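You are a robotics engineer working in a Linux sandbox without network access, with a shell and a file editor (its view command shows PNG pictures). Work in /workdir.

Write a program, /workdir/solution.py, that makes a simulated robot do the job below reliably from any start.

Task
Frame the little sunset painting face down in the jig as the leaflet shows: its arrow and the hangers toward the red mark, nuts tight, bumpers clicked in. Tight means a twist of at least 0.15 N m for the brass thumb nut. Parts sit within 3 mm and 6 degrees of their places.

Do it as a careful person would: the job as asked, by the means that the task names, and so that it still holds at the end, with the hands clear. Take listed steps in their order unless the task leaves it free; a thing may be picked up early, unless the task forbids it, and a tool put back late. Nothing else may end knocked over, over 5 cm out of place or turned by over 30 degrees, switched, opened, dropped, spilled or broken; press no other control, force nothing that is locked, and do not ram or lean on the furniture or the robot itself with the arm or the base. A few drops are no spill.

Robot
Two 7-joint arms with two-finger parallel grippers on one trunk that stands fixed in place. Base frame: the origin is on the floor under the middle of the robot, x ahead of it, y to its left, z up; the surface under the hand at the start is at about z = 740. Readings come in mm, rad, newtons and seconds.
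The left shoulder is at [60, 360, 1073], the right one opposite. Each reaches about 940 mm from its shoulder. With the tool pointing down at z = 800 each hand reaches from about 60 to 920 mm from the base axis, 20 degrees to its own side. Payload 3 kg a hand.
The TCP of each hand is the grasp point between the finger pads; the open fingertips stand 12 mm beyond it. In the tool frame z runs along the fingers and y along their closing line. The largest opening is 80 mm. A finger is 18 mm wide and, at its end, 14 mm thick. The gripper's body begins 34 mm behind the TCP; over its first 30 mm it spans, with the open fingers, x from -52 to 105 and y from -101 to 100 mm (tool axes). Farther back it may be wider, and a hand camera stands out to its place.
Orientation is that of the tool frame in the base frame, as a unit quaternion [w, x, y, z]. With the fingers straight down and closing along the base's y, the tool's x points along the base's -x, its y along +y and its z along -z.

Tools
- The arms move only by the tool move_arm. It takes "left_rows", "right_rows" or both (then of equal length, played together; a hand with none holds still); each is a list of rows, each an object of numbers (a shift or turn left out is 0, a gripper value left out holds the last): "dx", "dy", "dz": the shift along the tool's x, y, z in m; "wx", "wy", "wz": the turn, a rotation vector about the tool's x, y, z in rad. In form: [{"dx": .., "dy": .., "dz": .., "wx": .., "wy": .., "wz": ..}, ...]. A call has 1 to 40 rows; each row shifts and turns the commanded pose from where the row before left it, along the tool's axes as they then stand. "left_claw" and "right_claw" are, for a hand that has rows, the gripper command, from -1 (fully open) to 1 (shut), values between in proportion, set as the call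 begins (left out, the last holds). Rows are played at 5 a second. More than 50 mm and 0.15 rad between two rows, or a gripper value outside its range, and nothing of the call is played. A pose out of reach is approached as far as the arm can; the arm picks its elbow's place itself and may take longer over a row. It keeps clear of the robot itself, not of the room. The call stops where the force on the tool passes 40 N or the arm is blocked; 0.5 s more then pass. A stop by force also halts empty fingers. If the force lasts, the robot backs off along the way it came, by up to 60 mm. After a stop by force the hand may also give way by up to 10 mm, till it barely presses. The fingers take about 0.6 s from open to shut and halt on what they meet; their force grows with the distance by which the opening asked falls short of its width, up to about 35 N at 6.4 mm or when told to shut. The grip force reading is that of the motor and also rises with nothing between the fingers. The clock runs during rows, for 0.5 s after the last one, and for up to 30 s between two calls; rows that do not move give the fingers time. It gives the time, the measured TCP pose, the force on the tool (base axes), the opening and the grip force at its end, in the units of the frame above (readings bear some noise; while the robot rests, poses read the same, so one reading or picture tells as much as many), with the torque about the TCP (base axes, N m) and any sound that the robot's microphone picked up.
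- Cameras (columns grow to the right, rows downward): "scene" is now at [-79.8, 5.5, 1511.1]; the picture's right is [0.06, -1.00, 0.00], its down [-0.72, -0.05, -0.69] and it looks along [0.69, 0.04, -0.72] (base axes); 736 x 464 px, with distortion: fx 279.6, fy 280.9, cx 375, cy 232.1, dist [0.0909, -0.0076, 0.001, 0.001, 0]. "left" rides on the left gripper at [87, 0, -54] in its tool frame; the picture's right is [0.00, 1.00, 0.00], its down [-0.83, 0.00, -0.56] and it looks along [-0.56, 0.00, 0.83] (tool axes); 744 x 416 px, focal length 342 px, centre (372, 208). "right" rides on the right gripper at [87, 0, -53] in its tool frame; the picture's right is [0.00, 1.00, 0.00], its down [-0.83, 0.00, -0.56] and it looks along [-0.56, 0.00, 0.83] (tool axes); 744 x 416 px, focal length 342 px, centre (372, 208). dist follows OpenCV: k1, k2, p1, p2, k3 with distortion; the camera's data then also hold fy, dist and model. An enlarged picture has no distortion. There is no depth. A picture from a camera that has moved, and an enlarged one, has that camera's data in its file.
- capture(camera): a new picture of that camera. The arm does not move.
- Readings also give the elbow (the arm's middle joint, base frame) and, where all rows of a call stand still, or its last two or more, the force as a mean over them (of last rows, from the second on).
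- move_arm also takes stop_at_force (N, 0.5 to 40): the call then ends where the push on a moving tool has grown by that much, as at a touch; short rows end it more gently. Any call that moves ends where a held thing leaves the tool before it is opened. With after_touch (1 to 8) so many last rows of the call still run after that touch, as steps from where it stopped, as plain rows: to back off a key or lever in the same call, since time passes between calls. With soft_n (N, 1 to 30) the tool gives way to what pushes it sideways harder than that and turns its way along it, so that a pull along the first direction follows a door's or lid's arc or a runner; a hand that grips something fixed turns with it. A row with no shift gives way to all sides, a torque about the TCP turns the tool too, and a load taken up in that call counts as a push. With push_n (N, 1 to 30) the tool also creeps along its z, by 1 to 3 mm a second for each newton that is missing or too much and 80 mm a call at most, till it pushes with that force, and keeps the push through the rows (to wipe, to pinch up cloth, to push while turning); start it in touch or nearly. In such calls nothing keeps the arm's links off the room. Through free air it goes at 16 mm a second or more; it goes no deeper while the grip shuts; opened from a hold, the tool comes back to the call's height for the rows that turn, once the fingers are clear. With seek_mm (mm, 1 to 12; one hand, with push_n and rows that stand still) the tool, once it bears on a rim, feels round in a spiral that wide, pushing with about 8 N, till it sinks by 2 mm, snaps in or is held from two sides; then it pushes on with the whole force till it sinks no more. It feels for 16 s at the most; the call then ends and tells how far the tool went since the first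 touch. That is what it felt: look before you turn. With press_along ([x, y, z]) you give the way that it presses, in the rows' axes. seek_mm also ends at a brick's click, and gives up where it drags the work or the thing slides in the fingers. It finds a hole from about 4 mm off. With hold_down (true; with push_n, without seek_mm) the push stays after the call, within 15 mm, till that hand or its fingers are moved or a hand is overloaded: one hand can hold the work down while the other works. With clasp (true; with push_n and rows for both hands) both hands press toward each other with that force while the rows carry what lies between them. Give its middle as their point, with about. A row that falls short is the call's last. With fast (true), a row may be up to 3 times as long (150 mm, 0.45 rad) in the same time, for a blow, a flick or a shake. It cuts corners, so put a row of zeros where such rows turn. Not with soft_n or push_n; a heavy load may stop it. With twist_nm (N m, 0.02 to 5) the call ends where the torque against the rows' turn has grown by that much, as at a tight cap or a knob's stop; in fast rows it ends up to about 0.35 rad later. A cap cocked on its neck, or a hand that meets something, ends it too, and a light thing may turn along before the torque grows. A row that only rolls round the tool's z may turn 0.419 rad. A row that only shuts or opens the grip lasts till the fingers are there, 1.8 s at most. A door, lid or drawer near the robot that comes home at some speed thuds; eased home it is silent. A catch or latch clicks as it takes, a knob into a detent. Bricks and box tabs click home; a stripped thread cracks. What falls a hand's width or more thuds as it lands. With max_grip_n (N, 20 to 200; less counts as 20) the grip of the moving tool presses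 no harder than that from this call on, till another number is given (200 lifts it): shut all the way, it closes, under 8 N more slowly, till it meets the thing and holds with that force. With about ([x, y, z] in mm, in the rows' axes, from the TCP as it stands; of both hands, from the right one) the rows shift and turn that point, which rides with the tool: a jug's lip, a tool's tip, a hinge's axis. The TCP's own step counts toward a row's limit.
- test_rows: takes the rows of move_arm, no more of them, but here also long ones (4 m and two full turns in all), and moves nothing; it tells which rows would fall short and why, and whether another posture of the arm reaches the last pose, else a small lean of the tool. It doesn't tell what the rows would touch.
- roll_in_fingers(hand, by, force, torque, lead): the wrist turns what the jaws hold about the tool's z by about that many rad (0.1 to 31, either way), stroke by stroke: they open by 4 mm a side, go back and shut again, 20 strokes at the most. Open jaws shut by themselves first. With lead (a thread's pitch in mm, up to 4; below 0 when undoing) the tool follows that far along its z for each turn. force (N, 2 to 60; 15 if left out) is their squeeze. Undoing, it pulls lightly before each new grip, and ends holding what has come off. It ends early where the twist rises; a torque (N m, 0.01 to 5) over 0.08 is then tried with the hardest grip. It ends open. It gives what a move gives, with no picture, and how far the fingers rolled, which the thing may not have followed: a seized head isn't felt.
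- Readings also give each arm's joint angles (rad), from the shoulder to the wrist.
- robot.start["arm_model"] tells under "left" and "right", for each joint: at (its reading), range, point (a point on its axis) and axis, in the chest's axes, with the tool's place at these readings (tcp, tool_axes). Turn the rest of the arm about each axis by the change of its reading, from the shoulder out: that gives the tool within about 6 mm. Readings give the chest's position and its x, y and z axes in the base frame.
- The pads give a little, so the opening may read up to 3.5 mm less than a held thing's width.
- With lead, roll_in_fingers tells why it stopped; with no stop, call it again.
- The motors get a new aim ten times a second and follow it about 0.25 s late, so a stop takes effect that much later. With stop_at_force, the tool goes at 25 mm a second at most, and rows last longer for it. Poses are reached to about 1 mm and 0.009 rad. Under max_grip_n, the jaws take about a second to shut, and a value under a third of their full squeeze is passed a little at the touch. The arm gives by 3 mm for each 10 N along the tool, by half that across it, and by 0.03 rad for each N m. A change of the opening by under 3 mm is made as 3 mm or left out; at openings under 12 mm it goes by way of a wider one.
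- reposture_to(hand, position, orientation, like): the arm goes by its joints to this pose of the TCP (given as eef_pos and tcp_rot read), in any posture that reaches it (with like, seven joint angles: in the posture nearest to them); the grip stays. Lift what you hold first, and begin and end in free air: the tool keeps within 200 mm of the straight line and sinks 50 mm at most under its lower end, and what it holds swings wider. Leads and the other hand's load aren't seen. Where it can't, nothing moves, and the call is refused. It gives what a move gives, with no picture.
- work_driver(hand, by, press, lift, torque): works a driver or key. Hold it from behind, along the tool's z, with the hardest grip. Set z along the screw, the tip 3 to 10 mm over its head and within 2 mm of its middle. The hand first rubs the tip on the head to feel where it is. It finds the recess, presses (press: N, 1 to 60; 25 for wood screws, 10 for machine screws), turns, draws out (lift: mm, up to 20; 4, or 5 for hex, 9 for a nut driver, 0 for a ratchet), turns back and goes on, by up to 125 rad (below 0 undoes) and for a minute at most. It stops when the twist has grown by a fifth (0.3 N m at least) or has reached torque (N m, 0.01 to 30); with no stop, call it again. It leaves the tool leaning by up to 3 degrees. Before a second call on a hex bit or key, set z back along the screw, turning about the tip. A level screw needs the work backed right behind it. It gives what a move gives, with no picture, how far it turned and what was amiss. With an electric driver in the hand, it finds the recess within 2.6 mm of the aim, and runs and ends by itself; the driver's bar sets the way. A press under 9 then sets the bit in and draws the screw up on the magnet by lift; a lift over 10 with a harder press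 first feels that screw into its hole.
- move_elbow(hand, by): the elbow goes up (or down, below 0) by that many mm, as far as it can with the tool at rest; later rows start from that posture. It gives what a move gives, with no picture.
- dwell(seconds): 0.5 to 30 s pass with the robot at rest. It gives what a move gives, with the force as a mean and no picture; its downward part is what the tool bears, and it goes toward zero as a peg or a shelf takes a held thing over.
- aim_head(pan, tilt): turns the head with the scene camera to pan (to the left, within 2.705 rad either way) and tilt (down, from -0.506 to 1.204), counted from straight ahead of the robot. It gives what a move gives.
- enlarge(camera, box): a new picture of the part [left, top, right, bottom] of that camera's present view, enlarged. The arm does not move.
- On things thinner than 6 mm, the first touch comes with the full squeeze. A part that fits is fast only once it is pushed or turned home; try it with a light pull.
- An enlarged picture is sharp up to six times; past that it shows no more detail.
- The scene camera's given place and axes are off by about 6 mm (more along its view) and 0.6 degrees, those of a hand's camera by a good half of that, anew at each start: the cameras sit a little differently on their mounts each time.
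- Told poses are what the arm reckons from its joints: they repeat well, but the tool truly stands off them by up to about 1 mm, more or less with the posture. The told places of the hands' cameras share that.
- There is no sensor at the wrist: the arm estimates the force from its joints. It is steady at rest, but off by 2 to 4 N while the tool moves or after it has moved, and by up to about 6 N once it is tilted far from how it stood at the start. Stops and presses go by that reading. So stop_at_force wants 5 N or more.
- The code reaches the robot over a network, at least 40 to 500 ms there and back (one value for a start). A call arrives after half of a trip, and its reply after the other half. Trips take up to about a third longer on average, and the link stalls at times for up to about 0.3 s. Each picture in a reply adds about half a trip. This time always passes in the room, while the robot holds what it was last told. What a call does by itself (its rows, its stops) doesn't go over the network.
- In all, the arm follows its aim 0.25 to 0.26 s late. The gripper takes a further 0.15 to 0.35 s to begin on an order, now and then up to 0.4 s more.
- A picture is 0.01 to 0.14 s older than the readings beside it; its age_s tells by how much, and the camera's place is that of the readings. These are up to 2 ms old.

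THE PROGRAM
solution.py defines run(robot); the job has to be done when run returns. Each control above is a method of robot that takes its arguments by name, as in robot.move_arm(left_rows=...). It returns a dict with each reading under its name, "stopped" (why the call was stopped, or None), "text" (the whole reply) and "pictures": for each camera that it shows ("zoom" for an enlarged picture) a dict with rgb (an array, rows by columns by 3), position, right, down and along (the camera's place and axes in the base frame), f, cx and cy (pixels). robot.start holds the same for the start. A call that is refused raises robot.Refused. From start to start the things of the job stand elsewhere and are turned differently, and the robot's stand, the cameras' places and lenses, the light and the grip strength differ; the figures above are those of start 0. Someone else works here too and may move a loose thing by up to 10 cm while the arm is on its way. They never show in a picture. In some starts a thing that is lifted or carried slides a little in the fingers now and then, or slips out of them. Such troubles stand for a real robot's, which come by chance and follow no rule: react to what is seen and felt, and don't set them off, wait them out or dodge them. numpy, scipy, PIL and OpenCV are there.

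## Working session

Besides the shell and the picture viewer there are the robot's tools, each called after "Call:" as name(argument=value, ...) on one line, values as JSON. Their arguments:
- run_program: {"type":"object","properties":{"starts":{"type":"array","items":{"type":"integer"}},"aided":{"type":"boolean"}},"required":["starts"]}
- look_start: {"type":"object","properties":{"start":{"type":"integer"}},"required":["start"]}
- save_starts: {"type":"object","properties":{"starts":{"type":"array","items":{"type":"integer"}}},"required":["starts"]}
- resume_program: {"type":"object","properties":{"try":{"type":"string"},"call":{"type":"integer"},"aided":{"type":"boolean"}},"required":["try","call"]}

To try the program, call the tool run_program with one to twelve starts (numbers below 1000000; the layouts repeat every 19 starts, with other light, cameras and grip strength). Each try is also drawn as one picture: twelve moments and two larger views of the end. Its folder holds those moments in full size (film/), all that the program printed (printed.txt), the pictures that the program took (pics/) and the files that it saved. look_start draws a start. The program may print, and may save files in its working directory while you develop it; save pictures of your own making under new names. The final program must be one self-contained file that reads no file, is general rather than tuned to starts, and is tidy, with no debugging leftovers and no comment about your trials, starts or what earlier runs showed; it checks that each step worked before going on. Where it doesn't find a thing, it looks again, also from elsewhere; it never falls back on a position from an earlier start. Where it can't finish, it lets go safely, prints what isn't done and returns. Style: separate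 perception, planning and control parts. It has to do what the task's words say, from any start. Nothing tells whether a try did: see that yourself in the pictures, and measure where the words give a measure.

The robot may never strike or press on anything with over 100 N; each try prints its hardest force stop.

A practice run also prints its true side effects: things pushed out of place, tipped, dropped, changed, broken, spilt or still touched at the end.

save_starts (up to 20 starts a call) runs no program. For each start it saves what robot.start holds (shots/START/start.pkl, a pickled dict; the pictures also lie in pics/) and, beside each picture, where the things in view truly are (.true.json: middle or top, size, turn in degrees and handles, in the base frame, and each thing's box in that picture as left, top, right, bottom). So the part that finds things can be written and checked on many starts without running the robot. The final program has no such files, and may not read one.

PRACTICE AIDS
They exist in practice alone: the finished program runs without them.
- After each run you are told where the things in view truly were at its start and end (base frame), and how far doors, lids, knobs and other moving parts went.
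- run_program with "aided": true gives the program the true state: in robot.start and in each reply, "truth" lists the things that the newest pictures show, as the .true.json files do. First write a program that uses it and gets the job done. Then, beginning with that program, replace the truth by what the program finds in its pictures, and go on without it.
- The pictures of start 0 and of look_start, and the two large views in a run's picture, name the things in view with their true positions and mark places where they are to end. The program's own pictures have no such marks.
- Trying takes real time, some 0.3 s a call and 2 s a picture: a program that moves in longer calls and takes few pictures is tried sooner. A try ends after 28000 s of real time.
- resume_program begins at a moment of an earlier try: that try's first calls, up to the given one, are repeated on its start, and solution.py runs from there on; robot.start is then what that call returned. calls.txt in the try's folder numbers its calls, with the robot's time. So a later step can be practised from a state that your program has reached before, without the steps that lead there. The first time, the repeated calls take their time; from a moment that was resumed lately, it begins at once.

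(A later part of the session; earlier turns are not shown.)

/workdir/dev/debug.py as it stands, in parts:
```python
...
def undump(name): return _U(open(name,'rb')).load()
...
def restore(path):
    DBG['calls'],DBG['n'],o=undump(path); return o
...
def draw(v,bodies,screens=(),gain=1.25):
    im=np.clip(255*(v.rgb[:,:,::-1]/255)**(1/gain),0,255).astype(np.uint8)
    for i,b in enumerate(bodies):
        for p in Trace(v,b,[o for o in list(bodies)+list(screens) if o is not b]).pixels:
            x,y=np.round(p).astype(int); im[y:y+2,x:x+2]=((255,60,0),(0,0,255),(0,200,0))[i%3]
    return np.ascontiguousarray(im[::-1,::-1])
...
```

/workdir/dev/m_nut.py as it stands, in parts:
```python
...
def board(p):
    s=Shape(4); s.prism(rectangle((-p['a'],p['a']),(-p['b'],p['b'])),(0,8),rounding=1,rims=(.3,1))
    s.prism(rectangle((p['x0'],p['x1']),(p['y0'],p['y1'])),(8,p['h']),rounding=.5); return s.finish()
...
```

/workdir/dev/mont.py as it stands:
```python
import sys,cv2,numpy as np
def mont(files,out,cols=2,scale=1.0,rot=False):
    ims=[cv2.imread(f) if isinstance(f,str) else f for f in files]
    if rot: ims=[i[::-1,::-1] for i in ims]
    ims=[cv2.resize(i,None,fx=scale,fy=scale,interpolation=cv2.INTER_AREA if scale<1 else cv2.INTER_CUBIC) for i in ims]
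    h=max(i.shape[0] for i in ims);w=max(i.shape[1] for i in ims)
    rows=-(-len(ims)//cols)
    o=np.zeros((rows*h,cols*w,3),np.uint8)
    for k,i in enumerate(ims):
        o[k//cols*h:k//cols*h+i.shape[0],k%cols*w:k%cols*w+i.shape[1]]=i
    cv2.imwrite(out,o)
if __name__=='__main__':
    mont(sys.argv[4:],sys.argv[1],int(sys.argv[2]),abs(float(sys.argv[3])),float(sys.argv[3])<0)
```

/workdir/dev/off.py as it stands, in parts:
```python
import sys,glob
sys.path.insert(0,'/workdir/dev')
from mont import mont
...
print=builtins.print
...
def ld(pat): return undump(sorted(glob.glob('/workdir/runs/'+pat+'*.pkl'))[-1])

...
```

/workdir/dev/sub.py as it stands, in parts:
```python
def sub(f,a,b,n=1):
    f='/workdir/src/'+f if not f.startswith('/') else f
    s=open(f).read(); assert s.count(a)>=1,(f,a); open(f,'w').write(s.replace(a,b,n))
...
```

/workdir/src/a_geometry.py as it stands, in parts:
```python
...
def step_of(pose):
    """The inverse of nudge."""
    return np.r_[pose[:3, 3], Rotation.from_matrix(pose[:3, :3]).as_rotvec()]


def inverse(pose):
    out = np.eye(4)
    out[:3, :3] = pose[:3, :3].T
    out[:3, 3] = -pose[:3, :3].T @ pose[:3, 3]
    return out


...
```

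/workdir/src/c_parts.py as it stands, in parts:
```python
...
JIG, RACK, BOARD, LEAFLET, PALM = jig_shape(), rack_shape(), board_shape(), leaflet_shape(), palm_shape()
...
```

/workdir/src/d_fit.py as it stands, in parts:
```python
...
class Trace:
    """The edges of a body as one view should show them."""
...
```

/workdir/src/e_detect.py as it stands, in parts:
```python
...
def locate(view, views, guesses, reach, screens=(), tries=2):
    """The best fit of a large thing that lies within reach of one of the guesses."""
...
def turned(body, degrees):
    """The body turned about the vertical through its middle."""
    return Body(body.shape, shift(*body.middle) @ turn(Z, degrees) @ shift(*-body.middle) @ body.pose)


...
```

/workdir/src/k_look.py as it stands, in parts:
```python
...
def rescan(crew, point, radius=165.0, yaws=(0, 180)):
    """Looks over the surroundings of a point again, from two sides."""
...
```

View /tmp/a.png

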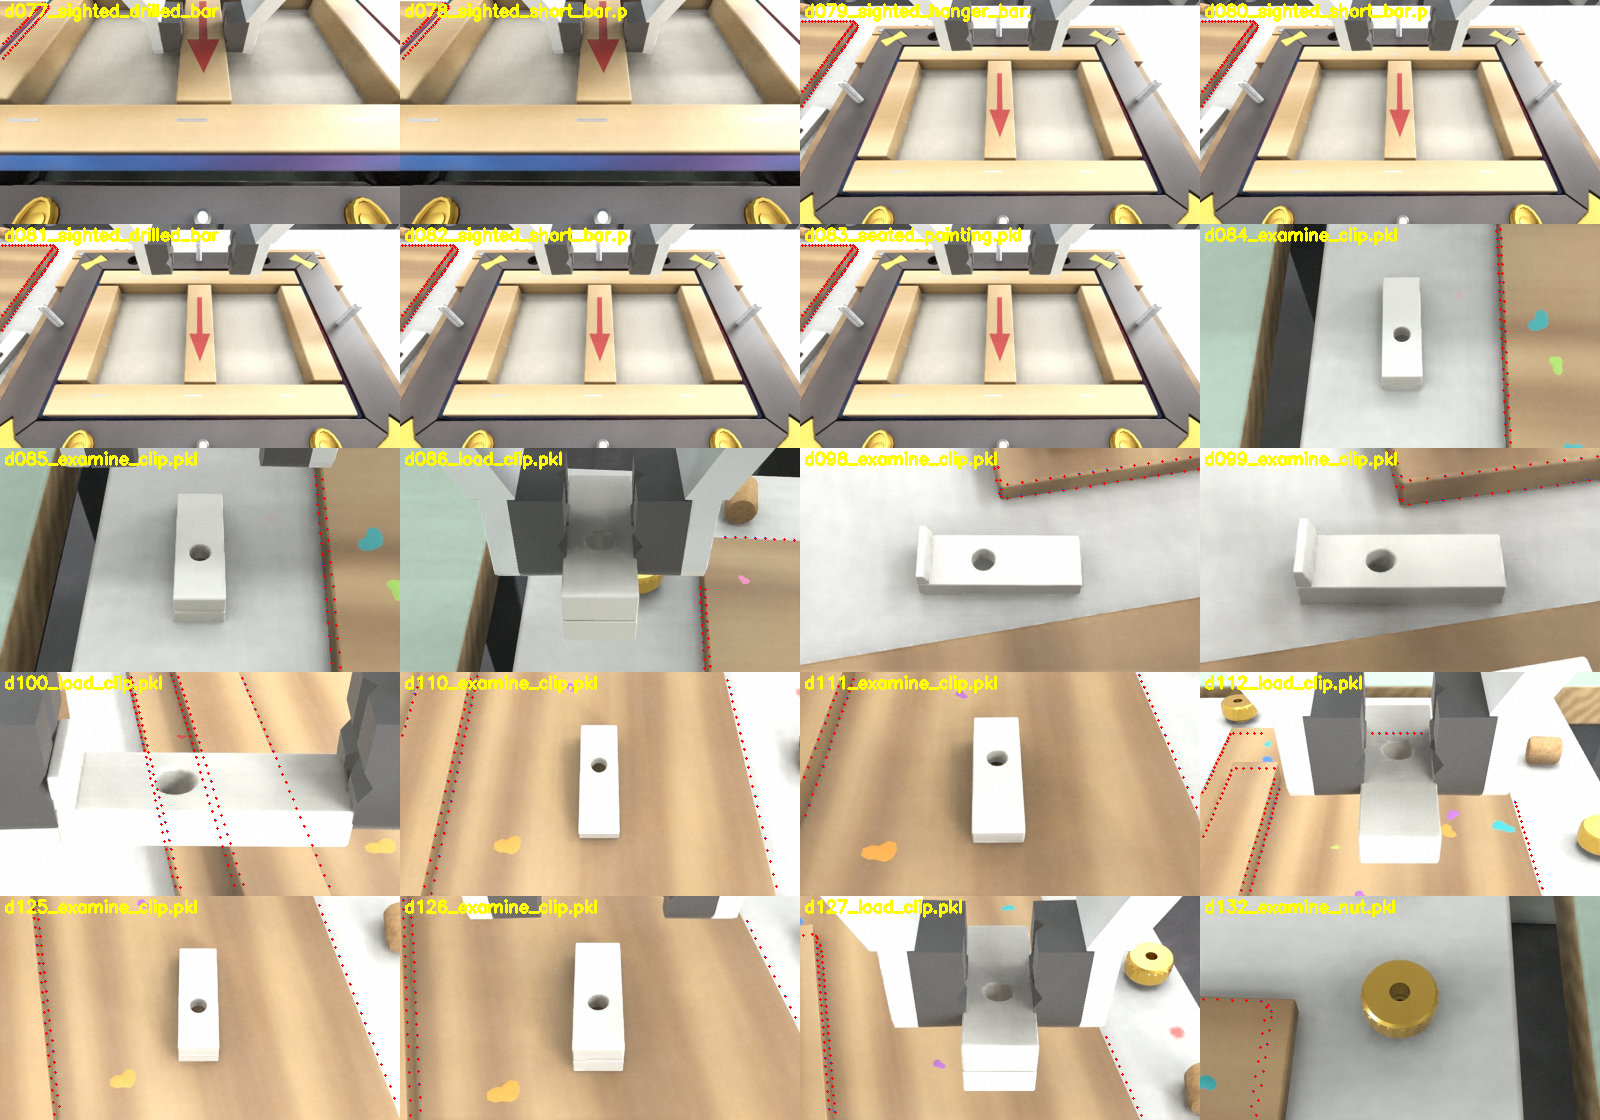

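```bash
cd /workdir && cat src/e_detect.py
```

```text
# =============================================================================
# Perception: finding things.
# =============================================================================

def blobs(mask, least):
    """The pixels of each patch of a mask that has at least so many."""
    count, labels, stats, _ = cv2.connectedComponentsWithStats(mask.astype(np.uint8))
    return [np.argwhere(labels == k)[:, ::-1] for k in range(1, count) if stats[k, cv2.CC_STAT_AREA] >= least]


def opened(mask, size):
    return cv2.morphologyEx(mask.astype(np.uint8), cv2.MORPH_OPEN, np.ones((size, size), np.uint8))


def footprint(view, pixels, height):
    """The smallest rectangle round pixels on a level plane: its pose, x along its short side, and its sides."""
    (x, y), sides, angle = cv2.minAreaRect(view.onto(pixels, height)[:, :2].astype(np.float32))
    return shift(x, y, height) @ turn(Z, angle + 90 * (sides[0] > sides[1])), sorted(sides)


def find_jig(view, height):
    """The jig, found by its green felt, which is paler in some lights than in others."""
    red, green, blue = view.balanced.transpose(2, 0, 1)
    matches = []
    for over_red, over_blue in ((1.02, 1.05), (1.06, 1.01), (1.1, 0.95), (0.94, 0.9)):
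        felt = (green > over_red * red) & (green > over_blue * blue) & (green < 0.8) & clear_of(view, [])
        for pixels in blobs(opened(felt, 5), 3000):
            pose, sides = footprint(view, pixels, height)
            for guess in (pose, pose @ turn(Z, 180)) if 130 < sides[0] < 230 and 170 < sides[1] < 290 else ():
                match = fit(Body(JIG, guess), [view], (14, 10, 8, 6, 4, 3, 2, 1.5), lying(guess, 10))
                mark = view.tints(carry(match.body.pose, [(106, 0, 0)]))[0]
                if match.support > 0.3 and mark[0] > 1.6 * mark[1] and mark[2] > 0.75 * mark[1]:
                    matches.append(match)
    return max(matches, key=lambda match: match.support).body if matches else None


def calibrate(jig, views):
    """Fits the jig and the mounts of the cameras to views from many sides."""
    views = [view for view in views if len(Trace(view, jig).chosen) > 250]
    mounts = list({view.mount: None for view in views})
    for reach, depths in ((14, (-12, -8, -4, 0, 4, 8, 12)), (6, (-3, 0, 3))):
        slacks = []
        for view in views:
            sight = unit(jig.middle - view.eye)
            best = hunt(view, [Body(JIG, shift(*depth * sight) @ jig.pose) for depth in depths], reach)[0][1]
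            slacks.append(best.middle - jig.middle)
        match = fit(jig, views, (3, 2, 2, 1.5, 1, 1), lying(jig.pose, 10), mounts=mounts, slacks=slacks)
        jig = match.body
    return match


def calibrate_fingers(view):
    """Finds where the fingers truly are in a view of them."""
    bare = copy.copy(view)
    bare.opening = None
    fingers = Body(finger_shape(round(view.opening)), view.tool)
    match = fit(fingers, [bare], (2, 1.5, 1, 0.7, 0.5, 0.4), Prior(view.tool, (2, 2, 2), (0.02,) * 3), play=0.01)
    if match.support > 0.5:
        view.mount.tool = inverse(view.told) @ placed(view.tool, match.body.pose[:3, 3])


def locate(view, views, guesses, reach, screens=(), tries=2):
    """The best fit of a large thing that lies within reach of one of the guesses."""
    found = hunt(view, guesses, reach, screens, density=min(1.0, 30 / reach))[:tries]
    coarse = (reach / 12,) if reach > 40 else ()
    views = [other for other in views if len(Trace(other, found[0][1], screens).chosen) > 30] or [view]
    matches = [fit(body, views, coarse + (4, 3, 2, 1.5, 1), lying(body.pose, 1), screens) for _, body in found]
    return max(matches, key=lambda match: match.evidence * match.support)


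def clear_of(view, bodies):
    """The mask of the pixels that none of the bodies, nor a finger, covers."""
    mask = np.ones(view.rgb.shape[:2], np.uint8)
    for body in (*view.screens, *bodies):
        for solid in body.shape.solids:
            corners = carry(body.pose, solid.corners)
            if np.all((corners - view.eye) @ view.pose[:3, 2] > 5):
                cv2.fillConvexPoly(mask, cv2.convexHull(np.round(view.project(corners)).astype(np.int32)), 0)
    return mask > 0


def patches(views, test, height, short, long, covered=(), least=800):
    """The footprints of the patches whose colour passes a test and whose sides lie in the given ranges."""
    for view in views:
        mask = test(*view.balanced.transpose(2, 0, 1)) & clear_of(view, covered)
        for pixels in blobs(opened(mask, 5 if least > 200 else 2), least):
            pose, sides = footprint(view, pixels, height)
            if short[0] < sides[0] < short[1] and long[0] < sides[1] < long[1]:
                yield view, pose, sides


def aslant(match, views, known, table):
    """The fit of a large thing that may lean on what lies under it, if that shows better than the given one."""
    best, screens = match, screening(known)
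    ground = [body for body in known if body.clearance(match.body) < 30]
    views = [view for view in views if len(Trace(view, match.body, screens).chosen) > 30] or views
    for _ in range(2):
        fits = [fit(start, views, (5, 4, 3, 2, 1.5, 1, 1), Prior(start.pose, (30, 30, 4), (4, 4, 30)), screens)
                for start in (best.body, rested(best.body, ground, table))]
        best = max(best, *fits, key=lambda each: each.support)
    return best if best.support > match.support + 0.07 else match


def set_on(shape, attitude, spot, known, table):
    """A large thing at rest over a spot, on whatever lies there."""
    ground = [body for body in known if body.shape not in (*LIES, LEAFLET)]
    return rested(set_down(shape, attitude, (*spot[:2], ground_under(spot + 20 * Z, ground, table))), ground, table)


def turned(body, degrees):
    """The body turned about the vertical through its middle."""
    return Body(body.shape, shift(*body.middle) @ turn(Z, degrees) @ shift(*-body.middle) @ body.pose)


def fit_bar(view, views, patch, sides, up, ground, known, table):
    """The fit of a bar that lies along a dark patch on some ground, with a given direction of it up."""
    attitudes = [(shape, patch @ turn(Z, yaw) @ swing(up, Z)) for shape in (PLAIN_BAR, SHORT_BAR) for yaw in (90, 270)]
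    floor = np.r_[patch[:2, 3], ground_under((*patch[:2, 3], table + 5), ground, table)]
    guesses = [set_down(shape, attitude, floor) for shape, attitude in attitudes]
    guesses += [set_on(shape, attitude, patch[:3, 3], ground, table) for shape, attitude in attitudes if ground]
    guesses = [turned(guess, yaw) for guess in guesses for yaw in np.arange(-9, 10, 1.5)]
    match = locate(view, views, guesses, max(sides[0] / 2, abs(230 - sides[1]) / 2) + 8, screening(known), tries=4)
    match = aslant(match, views, known, table) if 0.15 < match.support < 0.65 else match
    return named_bar(match, views, known) if match.support > 0.35 else match


def find_bars(views, known, table, wanted):
    """The fits of the dark bars, the best first. Those that stand free on the table are the easiest to find."""
    def dark(red, green, blue):
        return (red + green + blue < 1.5) & (green < 1.03 * red) & (blue > 0.6 * red)

    def fitted(view, patch, sides, ground):
        matches = []
        for up, lack in stances(PLAIN_BAR, Z):
            if not matches or matches[0][0] < 0.65:
                match = fit_bar(view, views, patch, sides, up, ground, others, table)
                matches.append((match.support * (match.balance > 0.6) - 0.1 * lack, match))
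        return best_first(matches)[0]

    bars, others = [], list(known)
    leaflets = [body for body in known if body.shape is LEAFLET]
    for widest, height, flats in ((70, 10, (JIG, BOARD)), (130, 10, (JIG, BOARD)), (90, 25, ())):
        for view in views if any(sum(body.shape is shape for body in others) < KIT[shape] for shape in BARS) else ():
            covered = screening(others) + [body for body in known if body.shape in flats]
            for _, patch, sides in patches([view], dark, table + height, (15, widest), (90, 330), covered):
                if wanted(patch[:3, 3]) and view.shows(patch[None, :3, 3], screens=leaflets)[0]:
                    score, match = fitted(view, patch, sides, () if flats else others)
                    if score > 0.45 and wanted(match.body.middle) and not any(map(match.body.overlaps, others)):
                        bars.append(match)
                        others.append(match.body)
    return sorted(bars, key=lambda match: -match.support)


def named_bar(match, views, known):
    """Tells the bars apart: the short ones by their ends, the long ones by the brass of the hangers.
    These hardly show on a bar that lies on its side, which then is the one not known to be elsewhere."""
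    other, screens = PLAIN_BAR if match.body.shape is SHORT_BAR else SHORT_BAR, screening(known)
    poses = [match.body.pose @ shift(side * np.ptp(FRAME_HALF)) for side in (-1, 1)]
    match = max([match] + [fit(Body(other, pose), views, (3, 2, 1.5, 1), lying(pose, 1), screens) for pose in poses],
                key=lambda each: each.support)
    if match.body.shape is PLAIN_BAR:
        points = carry(match.body.pose, np.vstack([ring(circle(5, x, y, 8), z) for x, y, z in HANGERS]))
        tints = np.vstack([view.tints(points[view.shows(points)]) for view in views])
        brass = np.sum(tints[:, 2] < 0.6 * tints[:, 1]) > 0.4 * len(tints)
        if stance(match.body)[1]:
            brass = not any(body.shape is HANGER_BAR for body in known)
        match.body.shape = HANGER_BAR if brass else DRILLED_BAR
    return match


def find_painting(views, table):
    """The painting face up on its rack. Its sky is pink and its sea blue."""
    def vivid(red, green, blue):
        colours = np.stack([red, green, blue])
        paint = (blue > 1.15 * green) | (blue > 1.4 * red) | (red > 2 * green)
        paint &= colours.max(0) > 1.25 * colours.min(0)
        return cv2.morphologyEx(paint.astype(np.uint8), cv2.MORPH_CLOSE, np.ones((9, 9), np.uint8)) > 0

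    foot = table + RACK.high[2]
    for view, pose, _ in patches(views, vivid, foot + PAINTING_THICKNESS, (95, 165), (150, 220)):
        guesses = [set_down(PAINTING, pose @ turn(Z, yaw) @ turn(X, 180), (*pose[:2, 3], foot)) for yaw in range(-8, 9)]
        match = locate(view, views, guesses, 25)
        if match.support > 0.4:
            points = carry(match.body.pose, [(x, y, 0) for x in (-40, -30, 30, 40) for y in range(-75, 76, 15)])
            tints = view.tints(points)
            warmth = tints[:, 0] / tints.sum(1)
            sea, sky = (np.median(half) for half in np.split(warmth, 2))
            return Body(PAINTING, match.body.pose @ turn(Z, 180 * (sea > sky)))
    return None


def find_painting_back(views, known, table):
    """The painting face down, found by its red arrow."""
    def red_ink(red, green, blue):
        return (red > 1.8 * green) & (blue > 0.75 * green)

    for view, pose, _ in patches(views, red_ink, table + 35, (8, 24), (40, 75), least=60):
        guesses = [set_on(PAINTING, pose @ turn(Z, yaw), pose[:3, 3], ground, table)
                   for yaw in (90, 270) for ground in (known, [body for body in known if body.shape is JIG])]
        match = locate(view, views, [turned(guess, yaw) for guess in guesses for yaw in range(-12, 13, 2)], 20, tries=4)
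        match = aslant(match, views, known, table)
        flanks = view.tints(carry(match.body.pose, [(x, y, PAINTING_THICKNESS) for x in (12, -12) for y in (-4, 4)]))
        redness = flanks[:, 0] / flanks[:, 1]
        if match.support > 0.45:
            return Body(PAINTING, match.body.pose @ turn(Z, 180 * (redness[2:].sum() > redness[:2].sum())))
    return None


def find_board(views, table, screens):
    """The wooden board on which some of the parts lie."""
    def wooden(red, green, blue):
        return (red > 1.15 * green) & (green > 1.25 * blue)

    for view, pose, _ in patches(views, wooden, table + 8, (120, 200), (200, 300), screens):
        guesses = [set_down(BOARD, pose @ turn(Z, flip + yaw), (*pose[:2, 3], table))
                   for flip in (0, 180) for yaw in range(-8, 9)]
        match = locate(view, views, guesses, 30, screens)
        if match.support > 0.4:
            return match.body
    return None


def find_leaflet(view, jig):
    """The leaflet, which leans back somewhere behind the jig."""
    guesses = [Body(LEAFLET, jig.pose @ shift(x, y, -JIG_THICKNESS) @ turn(Z, yaw) @ turn(Y, -60))
               for x in range(160, 341, 30) for y in range(-200, 201, 50) for yaw in range(-20, 21, 4)]
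    matches = [locate(view, [view], [turned(guess, yaw) for yaw in range(-4, 5)], 15)
               for _, guess in hunt(view, guesses, 32, density=0.45)[:6]]
    match = max(matches, key=lambda match: match.support)
    return match.body if match.support > 0.38 else None


def find_easel_kit(views, jig):
    """The things of the next work place, which begins to the left of the bars."""
    guesses = [Body(EASEL_KIT, jig.pose @ shift(x, y, -JIG_THICKNESS) @ turn(Z, yaw))
               for x in range(-120, 121, 20) for y in range(560, 721, 20) for yaw in (-2, 0, 2)]
    views = sorted(views, key=lambda view: -view.eye[1])[:2]
    match = max((locate(view, views, guesses, 15) for view in views), key=lambda match: match.merit)
    return match.body if match.support > 0.3 else None


def ground_under(points, bodies, table):
    """The height of the nearest surface under each point."""
    points = np.asarray(points, float)
    ground = np.full(points.shape[:-1], table)
    for body in bodies:
        for solid in body.shape.solids:
            if np.linalg.norm((points - carry(body.pose, solid.middle))[..., :2], axis=-1).min() < solid.radius:
                planes = solid.planes @ inverse(body.pose)
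                rise = np.where(np.abs(planes[:, 2]) < 1e-6, 1e-6, planes[:, 2])
                heights = -(points[..., :2] @ planes[:, :2].T + planes[:, 3]) / rise
                top, bottom = heights[..., rise > 0].min(-1), heights[..., rise < 0].max(-1)
                ground = np.where((bottom < top) & (bottom < points[..., 2]), np.maximum(ground, top), ground)
    return ground[()]


def rested(body, bodies, table):
    """A body as it comes to rest over the same spot, tipping where the ground is uneven."""
    middle, attitude, step = body.middle, placed(body.pose, (0, 0, 0)), 6.0
    spokes = body.shape.feelers - body.shape.middle
    while step > 0.5:
        attitudes = np.array([attitude] + [turn(axis, step) @ attitude for axis in ring(circle(1, sides=8), 0)])
        points = middle + spokes @ attitudes[:, :3, :3].transpose(0, 2, 1)
        lifts = np.max(ground_under(points + 6 * Z, bodies, table) - points[..., 2], axis=1)
        best = lifts.argmin() if lifts.min() < lifts[0] - 0.01 else 0
        attitude, step = attitudes[best], step if best else step / 3
    return Body(body.shape, placed(attitude, middle + lifts[0] * Z) @ shift(*-body.shape.middle))


def screening(bodies):
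    """Those of the bodies that stand high enough to hide a part."""
    return [body for body in bodies if body.shape not in (JIG, BOARD, LEAFLET)]


def odd_spots(view, known, table):
    """The places on the ground where a view shows edges of several directions that no known body accounts for."""
    scale = view.scale(view.onto(view.size / 2, table))
    dx, dy = (cv2.Sobel(view.image, cv2.CV_32F, *order, scale=0.25) for order in ((1, 0), (0, 1)))
    xx, xy, yy = (np.sum(a * b, axis=2) for a, b in ((dx, dx), (dx, dy), (dy, dy)))
    firm = np.clip((np.sqrt(xx + yy) / (view.image.mean(2) + 25) - 0.04) / 0.08, 0, 1)
    patterned = [body for body in known if body.shape in (*LIES, LEAFLET, EASEL_KIT) or body.pose[2, 2] < 0]
    free = clear_of(view, patterned).astype(np.uint8)
    for body in known:
        trace = Trace(view, body)
        half = trace.along * (0.6 * body.shape.spacing * trace.scale)[:, None]
        dashes = np.stack([trace.pixels - half, trace.pixels + half], 1)
        cv2.polylines(free, np.round(dashes).astype(np.int32), False, 0)
    weight = firm * cv2.erode(free, np.ones((2 * round(0.8 * scale + 1) + 1,) * 2, np.uint8)) / (xx + yy + 1e-6)
    xx, xy, yy = (cv2.GaussianBlur(weight * term, (0, 0), 6 * scale) for term in (xx, xy, yy))
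    oddness = scale * ((xx + yy) / 2 - np.hypot((xx - yy) / 2, xy))
    spots = []
    for y, x in np.argwhere((oddness == ndimage.maximum_filter(oddness, round(12 * scale))) & (oddness > 0.11)):
        ray = view.onto(np.tile((x, y), (45, 1)), table + np.arange(52.0, 7, -1)[:, None])
        ground = ground_under(ray, known, table)
        first = np.argmax(ground >= ray[:, 2] - 8.01)
        spots.append((oddness[y, x], np.r_[ray[first, :2], ground[first]]))
    return spots


def colour_class(tints, sheen=0.0):
    """Which kinds of part could have each of these colours. A sheen makes a bright yellow so much paler."""
    red, green, blue = tints.T
    yellow = (blue < (0.62 + sheen * (green > 0.55)) * green) & (green > 0.68 * red) & (green < 1.08 * red)
    glare = (tints.min(1) > 0.7) & (blue < 1.02 * green)
    return {PEG: yellow, NUT: yellow | glare & (green > 1.0),
            CLIP: (tints.min(1) > 0.78 * tints.max(1)) & (green > 0.5),
            BUMPER: (blue > 0.45 * green) & (blue < 0.9 * green) & (green > 0.58 * red) & (green < 0.92 * red)}


def colour_support(body, views, screens=(), points=None, sheen=0.0):
    """The share of a body's inner points, or of the given ones, that show in its own colour."""
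    points = body.inner if points is None else points
    tints = np.vstack([view.tints(points[view.shows(points, screens=screens)]) for view in views])
    return np.mean(colour_class(tints, sheen)[body.shape]) if len(tints) else 0.0


def coloured_top(body, views, screens):
    """Whether a level body's colour shows where its top should be."""
    points = body.inner
    points[:, 2] = body.corners[:, 2].max()
    return colour_support(body, views, screens, points, sheen=0.14) > 0.6


def propped(views, body, ground, table, screens):
    """The score and body that suit the views best when a part is let lean on the edges near it."""
    for yaws, radii in (((-14, -7, 0, 7, 14), (3, 6)), ((-3, 0, 3), (1.5,))):
        middle = body.middle
        offsets = np.vstack([np.zeros(3)] + [ring(circle(radius, sides=6), 0) for radius in radii])
        bodies = [rested(Body(body.shape, shift(*middle + offset) @ turn(Z, yaw) @ shift(*-middle) @ body.pose),
                         ground, table) for yaw in yaws for offset in offsets]
        scores = np.mean([[score for score, _ in slid(view, bodies, 1.5, screens)] for view in views[:3]], axis=0)
        body = bodies[scores.argmax()]
    return scores.max(), body


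def unsunk(match, views, known, table):
    """The given fit or, if that has sunk into the ground, the best one on the ground."""
    body, sight = match.body, match.body.middle - views[0].eye
    foot = body.corners[body.corners[:, 2].argmin()]
    probes = np.array([(x, y, max(z, table) + 3) for x, y, z in (foot, body.middle)])
    depth = ground_under(probes, [other for other in known if other.shape not in LIES], table).min() - foot[2]
    if depth < 2.5:
        return match
    pose = shift(*sight * depth / sight[2]) @ body.pose
    return fit(Body(body.shape, pose), views, (2, 1.5, 1, 0.7), Prior(pose, (5, 5, 0.05), (1, 1, 15)), screening(known))


def grounded(match, views, known, table):
    """The fit of the same body at rest on what lies under it, unless the views show it propped up."""
    ground = [other for other in known if other.shape not in LIES and other.clearance(match.body) < 12]
    body, sight = match.body, match.body.middle - views[0].eye
    for _ in range(2):
        rise = rested(body, ground, table).middle[2] - body.middle[2]
        body = Body(body.shape, shift(*sight * rise / sight[2]) @ body.pose)
    rest = rested(body, ground, table)
    if stance(rest)[2] < 2:
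        rest = laid_flat(rest, ground_under(rest.middle, ground, table))
    rise = rest.middle[2] - match.body.middle[2]
    if angle_apart(rest.pose, match.body.pose) < 12 and abs(rise) < 10:
        settled = fit(rest, views, (2, 1.5, 1, 0.7, 0.5), lying(rest.pose, 0.02), screening(known))
        if settled.support > np.mean(match.supports[:len(views)]) - 0.12:
            return settled
    return match


def recognise(views, spot, shapes, known, table, reach):
    """The best fit of a small part near a spot on the ground, or None. views[0] is searched."""
    screens = screening(known)
    ground = [body for body in known if body.shape not in LIES and body.gap(spot[None], 50) < 50]

    def fitted(found):
        for _, body in best_first(found)[:3]:
            match = fit(body, views, (3, 2.5, 2, 1.5, 1, 1), Prior(body.pose, (5, 5, 2), (8, 8, 15)), screens)
            match = unsunk(match, views, known, table)
            match.support *= min(1.0, colour_support(match.body, views, screens) / 0.6)
            match.support *= min(1.0, match.evidence / (3.5 * body.shape.radius))
            yield match

    matches = []
    for shape in shapes:
        found = []
        for tip, headings in LIES[shape]:
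            guesses = [set_down(shape, turn(Z, yaw) @ tip, spot) for yaw in headings]
            ranked = hunt(views[0], guesses, reach, screens, density=1.6)
            found += ranked[:1] + [pair for pair in ranked if angle_apart(pair[1].pose, ranked[0][1].pose) > 90][:1]
        found = [pair for pair in found if pair[0] > 0.2 and colour_support(pair[1], views[:1], screens) > 0.35]
        flat = list(fitted(found))
        if shape not in ROUND and 0.3 < max((match.support for match in flat), default=0) < 0.75:
            uneven = [body for _, body in best_first(found)[:4]
                      if np.abs(ground_under(body.corners + 6 * Z, ground, table) - spot[2]).max() > 2]
            matches += fitted([propped(views, body, ground, table, screens) for body in uneven])
        matches += flat
    return max(matches, key=lambda match: match.merit, default=None)


def views_of(point, views, screens, most=4):
    """The views that show a place best, one for each camera position."""
    around = point + ring(circle(16, sides=8), 6)
    ranked = []
    for view in views:
        share = np.mean(view.shows(around, screens=screens))
        if share > 0.3:
            ranked.append((share ** 2 * view.scale(point) * unit(view.eye - point)[2], view))
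    chosen = []
    for _, view in best_first(ranked):
        if all(np.linalg.norm(view.eye - other.eye) > 20 for other in chosen):
            chosen.append(view)
    return chosen[:most]


def find_small(views, known, table, wanted):
    """The fits of the small parts that the views show beside the known bodies, the best first."""
    spots = best_first(pair for view in views for pair in odd_spots(view, known, table))
    matches, tried, screens = [], [], screening(known)
    rings = [centre for body in known if body.shape is HANGER_BAR for centre in carry(body.pose, HANGERS)]
    for _, spot in spots:
        if not wanted(spot) or any(np.linalg.norm(spot - other) < 9 for other in tried):
            continue
        tried.append(spot)
        chosen = views_of(spot, views, screens)
        if chosen and not any(match.body.gap(spot[None] + 6 * Z) < 4 for match in matches if match.support > 0.6):
            classes = colour_class(chosen[0].tints(spot + np.vstack([ring(circle(r, sides=12), 8) for r in (3, 6, 9)])))
            match = recognise(chosen, spot, [shape for shape in LIES if classes[shape].mean() > 0.07], known, table, 17)
            if (match and match.support > 0.4 and match.balance > 0.45 and not any(map(match.body.overlaps, known))
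                    and all(np.linalg.norm(match.body.middle - centre) > 11 for centre in rings)):
                match.body = grounded(match, chosen, known, table).body
                matches.append(match)
    kept = []
    for match in sorted(matches, key=lambda match: -match.merit):
        if not any(match.body.overlaps(other.body) for other in kept):
            kept.append(match)
    return kept


def two_faced(body, view):
    """Whether a part looks much the same in a view when it is turned over."""
    if body.shape is CLIP:
        return stance(body)[1] != 1 and angle_between(view.eye - body.middle, Z) < 12
    return body.shape is NUT and stance(body)[1] == 1


def wrong_way_up(body, view):
    """Whether a body is a nut that lies flat with its other face up. The boss shows as rings round the hole."""
    if body.shape is not NUT or abs(body.pose[2, 2]) < 0.95:
        return False
    top = body.corners[:, 2].max()
    points = np.array([ring(circle(radius, *body.middle[:2], 24), top) for radius in np.arange(4, 8.1, 0.5)])
    shades = view.colours(view.project(points)).mean(2)
    ringed = np.median(np.abs(np.diff(shades, axis=0)).max(0) / (shades.mean(0) + 25)) > 0.08
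    return ringed != (body.pose[2, 2] < 0)


def refit(views, body, known, table, thorough):
    """The fit of a loose thing that should lie about where body does. views[0] is the newest.
    A thorough search also tries the other ways in which it could lie."""
    view, screens = views[0], screening(known)
    if body.shape in LIES:
        guess = hunt(view, [body], 4, screens)[0][1]
        match = fit(guess, views, (2, 1.5, 1, 0.7), Prior(body.pose, (5, 5, 1), (4, 4, 15)), screens, play=0.6)
        match = unsunk(match, views, known, table)
        spot = np.r_[body.middle[:2], ground_under(body.middle, known, table)]
        other = thorough and recognise(views, spot, [body.shape], known, table, 15)
        doubtful = match.support > 0.5 and two_faced(body, view)
        if other and other.merit > match.merit * (2 if doubtful else 1):
            match = other
        if thorough and wrong_way_up(match.body, view):
            guess = set_down(NUT, match.body.pose @ turn(X, 180), np.r_[match.body.middle[:2], spot[2]])
            match = fit(guess, views, (3, 2, 1.5, 1, 0.7), lying(guess.pose), screens, play=0.6)
    else:
        match = locate(view, [view], [body], 12 if thorough else 6, screens)
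        match = aslant(match, [view], known, table) if match.support < 0.7 else match
    match = grounded(match, [view], known, table)
    match.support = match.supports[0]
    match.body.pose = alike(match.body, body.pose)
    return match


def sighted(view, body, screens, along=(1.5, 1.5, 0.02), about=(0.02, 0.02, 0.3)):
    """A known body as it shows from the present posture of an arm."""
    return fit(body, [view], (2.5, 2, 1.5, 1, 0.7, 0.5), Prior(body.pose, along, about), screens, play=0.01)


def held(view, guess):
    """The fit of a part in the fingers. If the view says so, it has slid along the pads or turned between them."""
    tool = view.tool

    def worth(match):
        """A large turn is unlikely. A bar's long edges show wherever it has slid to, so its others count for more."""
        evenness = (1 + match.balance) / 2 if guess.shape in BARS else 1
        return match.support * evenness - angle_apart(match.body.pose, guess.pose) / 200

    def fitted(pose, reaches, sinking, tilting, *moves):
        """The best of the fits that start from a pose moved along x and z of the tool, and turned about its y."""
        matches = []
        for x, z, tilt in itertools.product(*moves):
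            start = tool @ shift(x, 0, z) @ turn(Y, tilt) @ inverse(tool) @ pose
            prior = Prior(start, (2, 0.1, sinking), (0.1, tilting, 0.5), tool[:3, :3])
            matches.append(fit(Body(guess.shape, start), [view], reaches + (1, 0.7, 0.7, 0.5, 0.4), prior, play=0.01))
        return max(matches, key=worth)

    if guess.shape in LIES:
        firm = fitted(guess.pose, (2, 1.5), 0.02, 0.1 if guess.shape in ROUND else 1.0, [0], [0], [0])
        loose = fitted(guess.pose, (3, 2, 1.5), 3, 4, [0], [0], [0])
        if max(firm.support, loose.support) < 0.7:
            loose = fitted(guess.pose, (3, 2, 1.5), 3, 4, (0, -5, 5), (0, 4), (0, -8, 8))
    else:
        tilts = np.arange(-4, 4.1, 0.8)
        firm = loose = fitted(guess.pose, (1,), 0.05, 0.2, (0, -2, 2), [0], tilts)
        if worth(firm) < 0.8:
            rough = fitted(guess.pose, (3, 2, 1.5), 3, 4, (0, -6, 6, -12, 12, -20, 20), (0, 4, 9, 14), (0, -8, 8))
            loose = fitted(rough.body.pose, (1,), 3, 0.2, [0], [0], tilts)
    return loose if worth(loose) > worth(firm) + 0.07 else firm
```

```bash
cd /workdir && cat > /tmp/e1.py <<'E'
import sys; sys.path.insert(0,'/workdir/dev')
from sub import sub,cut
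sub('e_detect.py','''def find_leaflet(view, jig):''','''def follow_board(board, views, screens):
    """The pose of the board, which is loose and may have been pushed aside."""
    view = max(views, key=lambda view: len(Trace(view, board, screens).chosen))
    if len(Trace(view, board, screens).chosen) < 100:
        return board.pose
    stays = locate(view, views, [board], 2, screens)
    moved = locate(view, views, [turned(board, yaw) for yaw in range(-14, 15, 2)], 50, screens, tries=4)
    return moved.body.pose if moved.support > max(0.5, stays.support + 0.15) else board.pose


def find_leaflet(view, jig):''')
E
cat dev/sub.py; sed -i "s#'e_detect.py'#'/workdir/src/e_detect.py'#" /tmp/e1.py; python3 /tmp/e1.py
cat > /tmp/t2.py <<'E'
exec(open('/workdir/dev/off.py').read())
for d in sorted(glob.glob('/workdir/runs/051_*')):
    if not os.path.exists(d+'/ck_survey.pkl'): continue
    crew=restore(d+'/ck_survey.pkl'); w=crew.world
    bs=[f for f in w.fixtures if f.shape is BOARD]
    if not bs: print(d,'none'); continue
    b=bs[0]; fs=sorted(glob.glob(d+'/d*rescan.pkl'))
    for f in fs[::2]:
        n=int(os.path.basename(f)[1:4]); g=glob.glob(d+f'/d{n+1:03d}*rescan.pkl')
        V=[undump(x)[0] for x in [f]+g]; t=time.time()
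        sc=[x for x in w.fixtures if x.shape is RACK]
        p=follow_board(b,V,sc)
        print(d[-3:],n,[len(Trace(v,b).chosen) for v in V],(step_of(inverse(b.pose)@p)*K).round(1) if p is not b.pose else '-',round(time.time()-t,1))
E
python3 /tmp/t2.py
```

```text
def sub(f,a,b,n=1):
    f='/workdir/src/'+f if not f.startswith('/') else f
    s=open(f).read(); assert s.count(a)>=1,(f,a); open(f,'w').write(s.replace(a,b,n))
def cut(f,start,end,new):
    f='/workdir/src/'+f if not f.startswith('/') else f
    s=open(f).read(); a=s.index(start); b=s.index(end,a+1) if end else len(s); open(f,'w').write(s[:a]+new+s[b:])
144 33 [356, 335] - 0.3
144 65 [203, 194] - 0.2
144 211 [0, 69] - 0.0
145 69 [159, 188] - 0.2
147 71 [159, 184] - 0.2
148 11 [0, 0] - 0.0
148 69 [180, 159] - 0.2
149 15 [0, 0] - 0.0
149 24 [0, 0] - 0.0
149 71 [147, 132] - 0.2
149 75 [190, 176] - 0.2
150 67 [191, 183] - 0.3
150 168 [347, 356] [  1.8 -14.2  -0.3   0.    0.    0.2] 0.2
150 189 [362, 404] [  2.3 -14.9   0.3   0.   -0.    0.2] 0.2
150 193 [362, 356] [  2.6 -15.1   0.1   0.   -0.    0.3] 0.2
151 8 [0, 0] - 0.0
151 17 [0, 0] - 0.0
151 52 [134, 129] - 0.2
151 74 [160, 179] - 0.2
151 112 [251, 219] - 0.2
152 9 [0, 0] - 0.0
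152 68 [162, 187] - 0.2
152 102 [98, 176] - 0.2
152 168 [329, 404] - 0.2
153 73 [164, 161] - 0.2
154 62 [162, 152] - 0.2
155 28 [0, 0] - 0.0
155 75 [191, 183] - 0.2
```

```bash
cd /workdir && cat > /tmp/t1.py <<'E'
exec(open('/workdir/dev/off.py').read())
crew=restore('/workdir/runs/051_start152/ck_sb3.pkl'); w=crew.world
ims=[]
for n in (166,167,168,169,111,112):
    v,bodies=ld(f'051_start152/d{n}'); ims.append(cv2.resize(draw(v,[*bodies,*w.fixtures]),(620,347)))
cv2.imwrite('/tmp/a.png',np.vstack([np.hstack(ims[:3]),np.hstack(ims[3:])]))
E
python3 /tmp/t1.py; sed -n 286,330p runs/051_start152/log.txt | grep -n "nut \[\|closed\|Setb"; grep "nut \[" runs/051_start152/log.txt
```

```text
2:Setback: something is in the way of the nut.
5:[773 d169] nut [501. 147. 745.] left lean 0 w22 -> ('nut', 2)
8:  closed take 19.5
33:[863 d186] nut [541.  37. 745.] left lean 0 w22 -> ('nut', 0)
36:  closed take 19.5
[581 d131] nut [ 858. -229.  745.] right lean 12 w22 -> ('nut', 3)
[664 d148] nut [ 530. -123.  753.] left lean 0 w22 -> ('nut', 1)
[756 d165] nut [542.  38. 745.] left lean 0 w22 -> ('nut', 2)
[773 d169] nut [501. 147. 745.] left lean 0 w22 -> ('nut', 2)
[863 d186] nut [541.  37. 745.] left lean 0 w22 -> ('nut', 0)
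```

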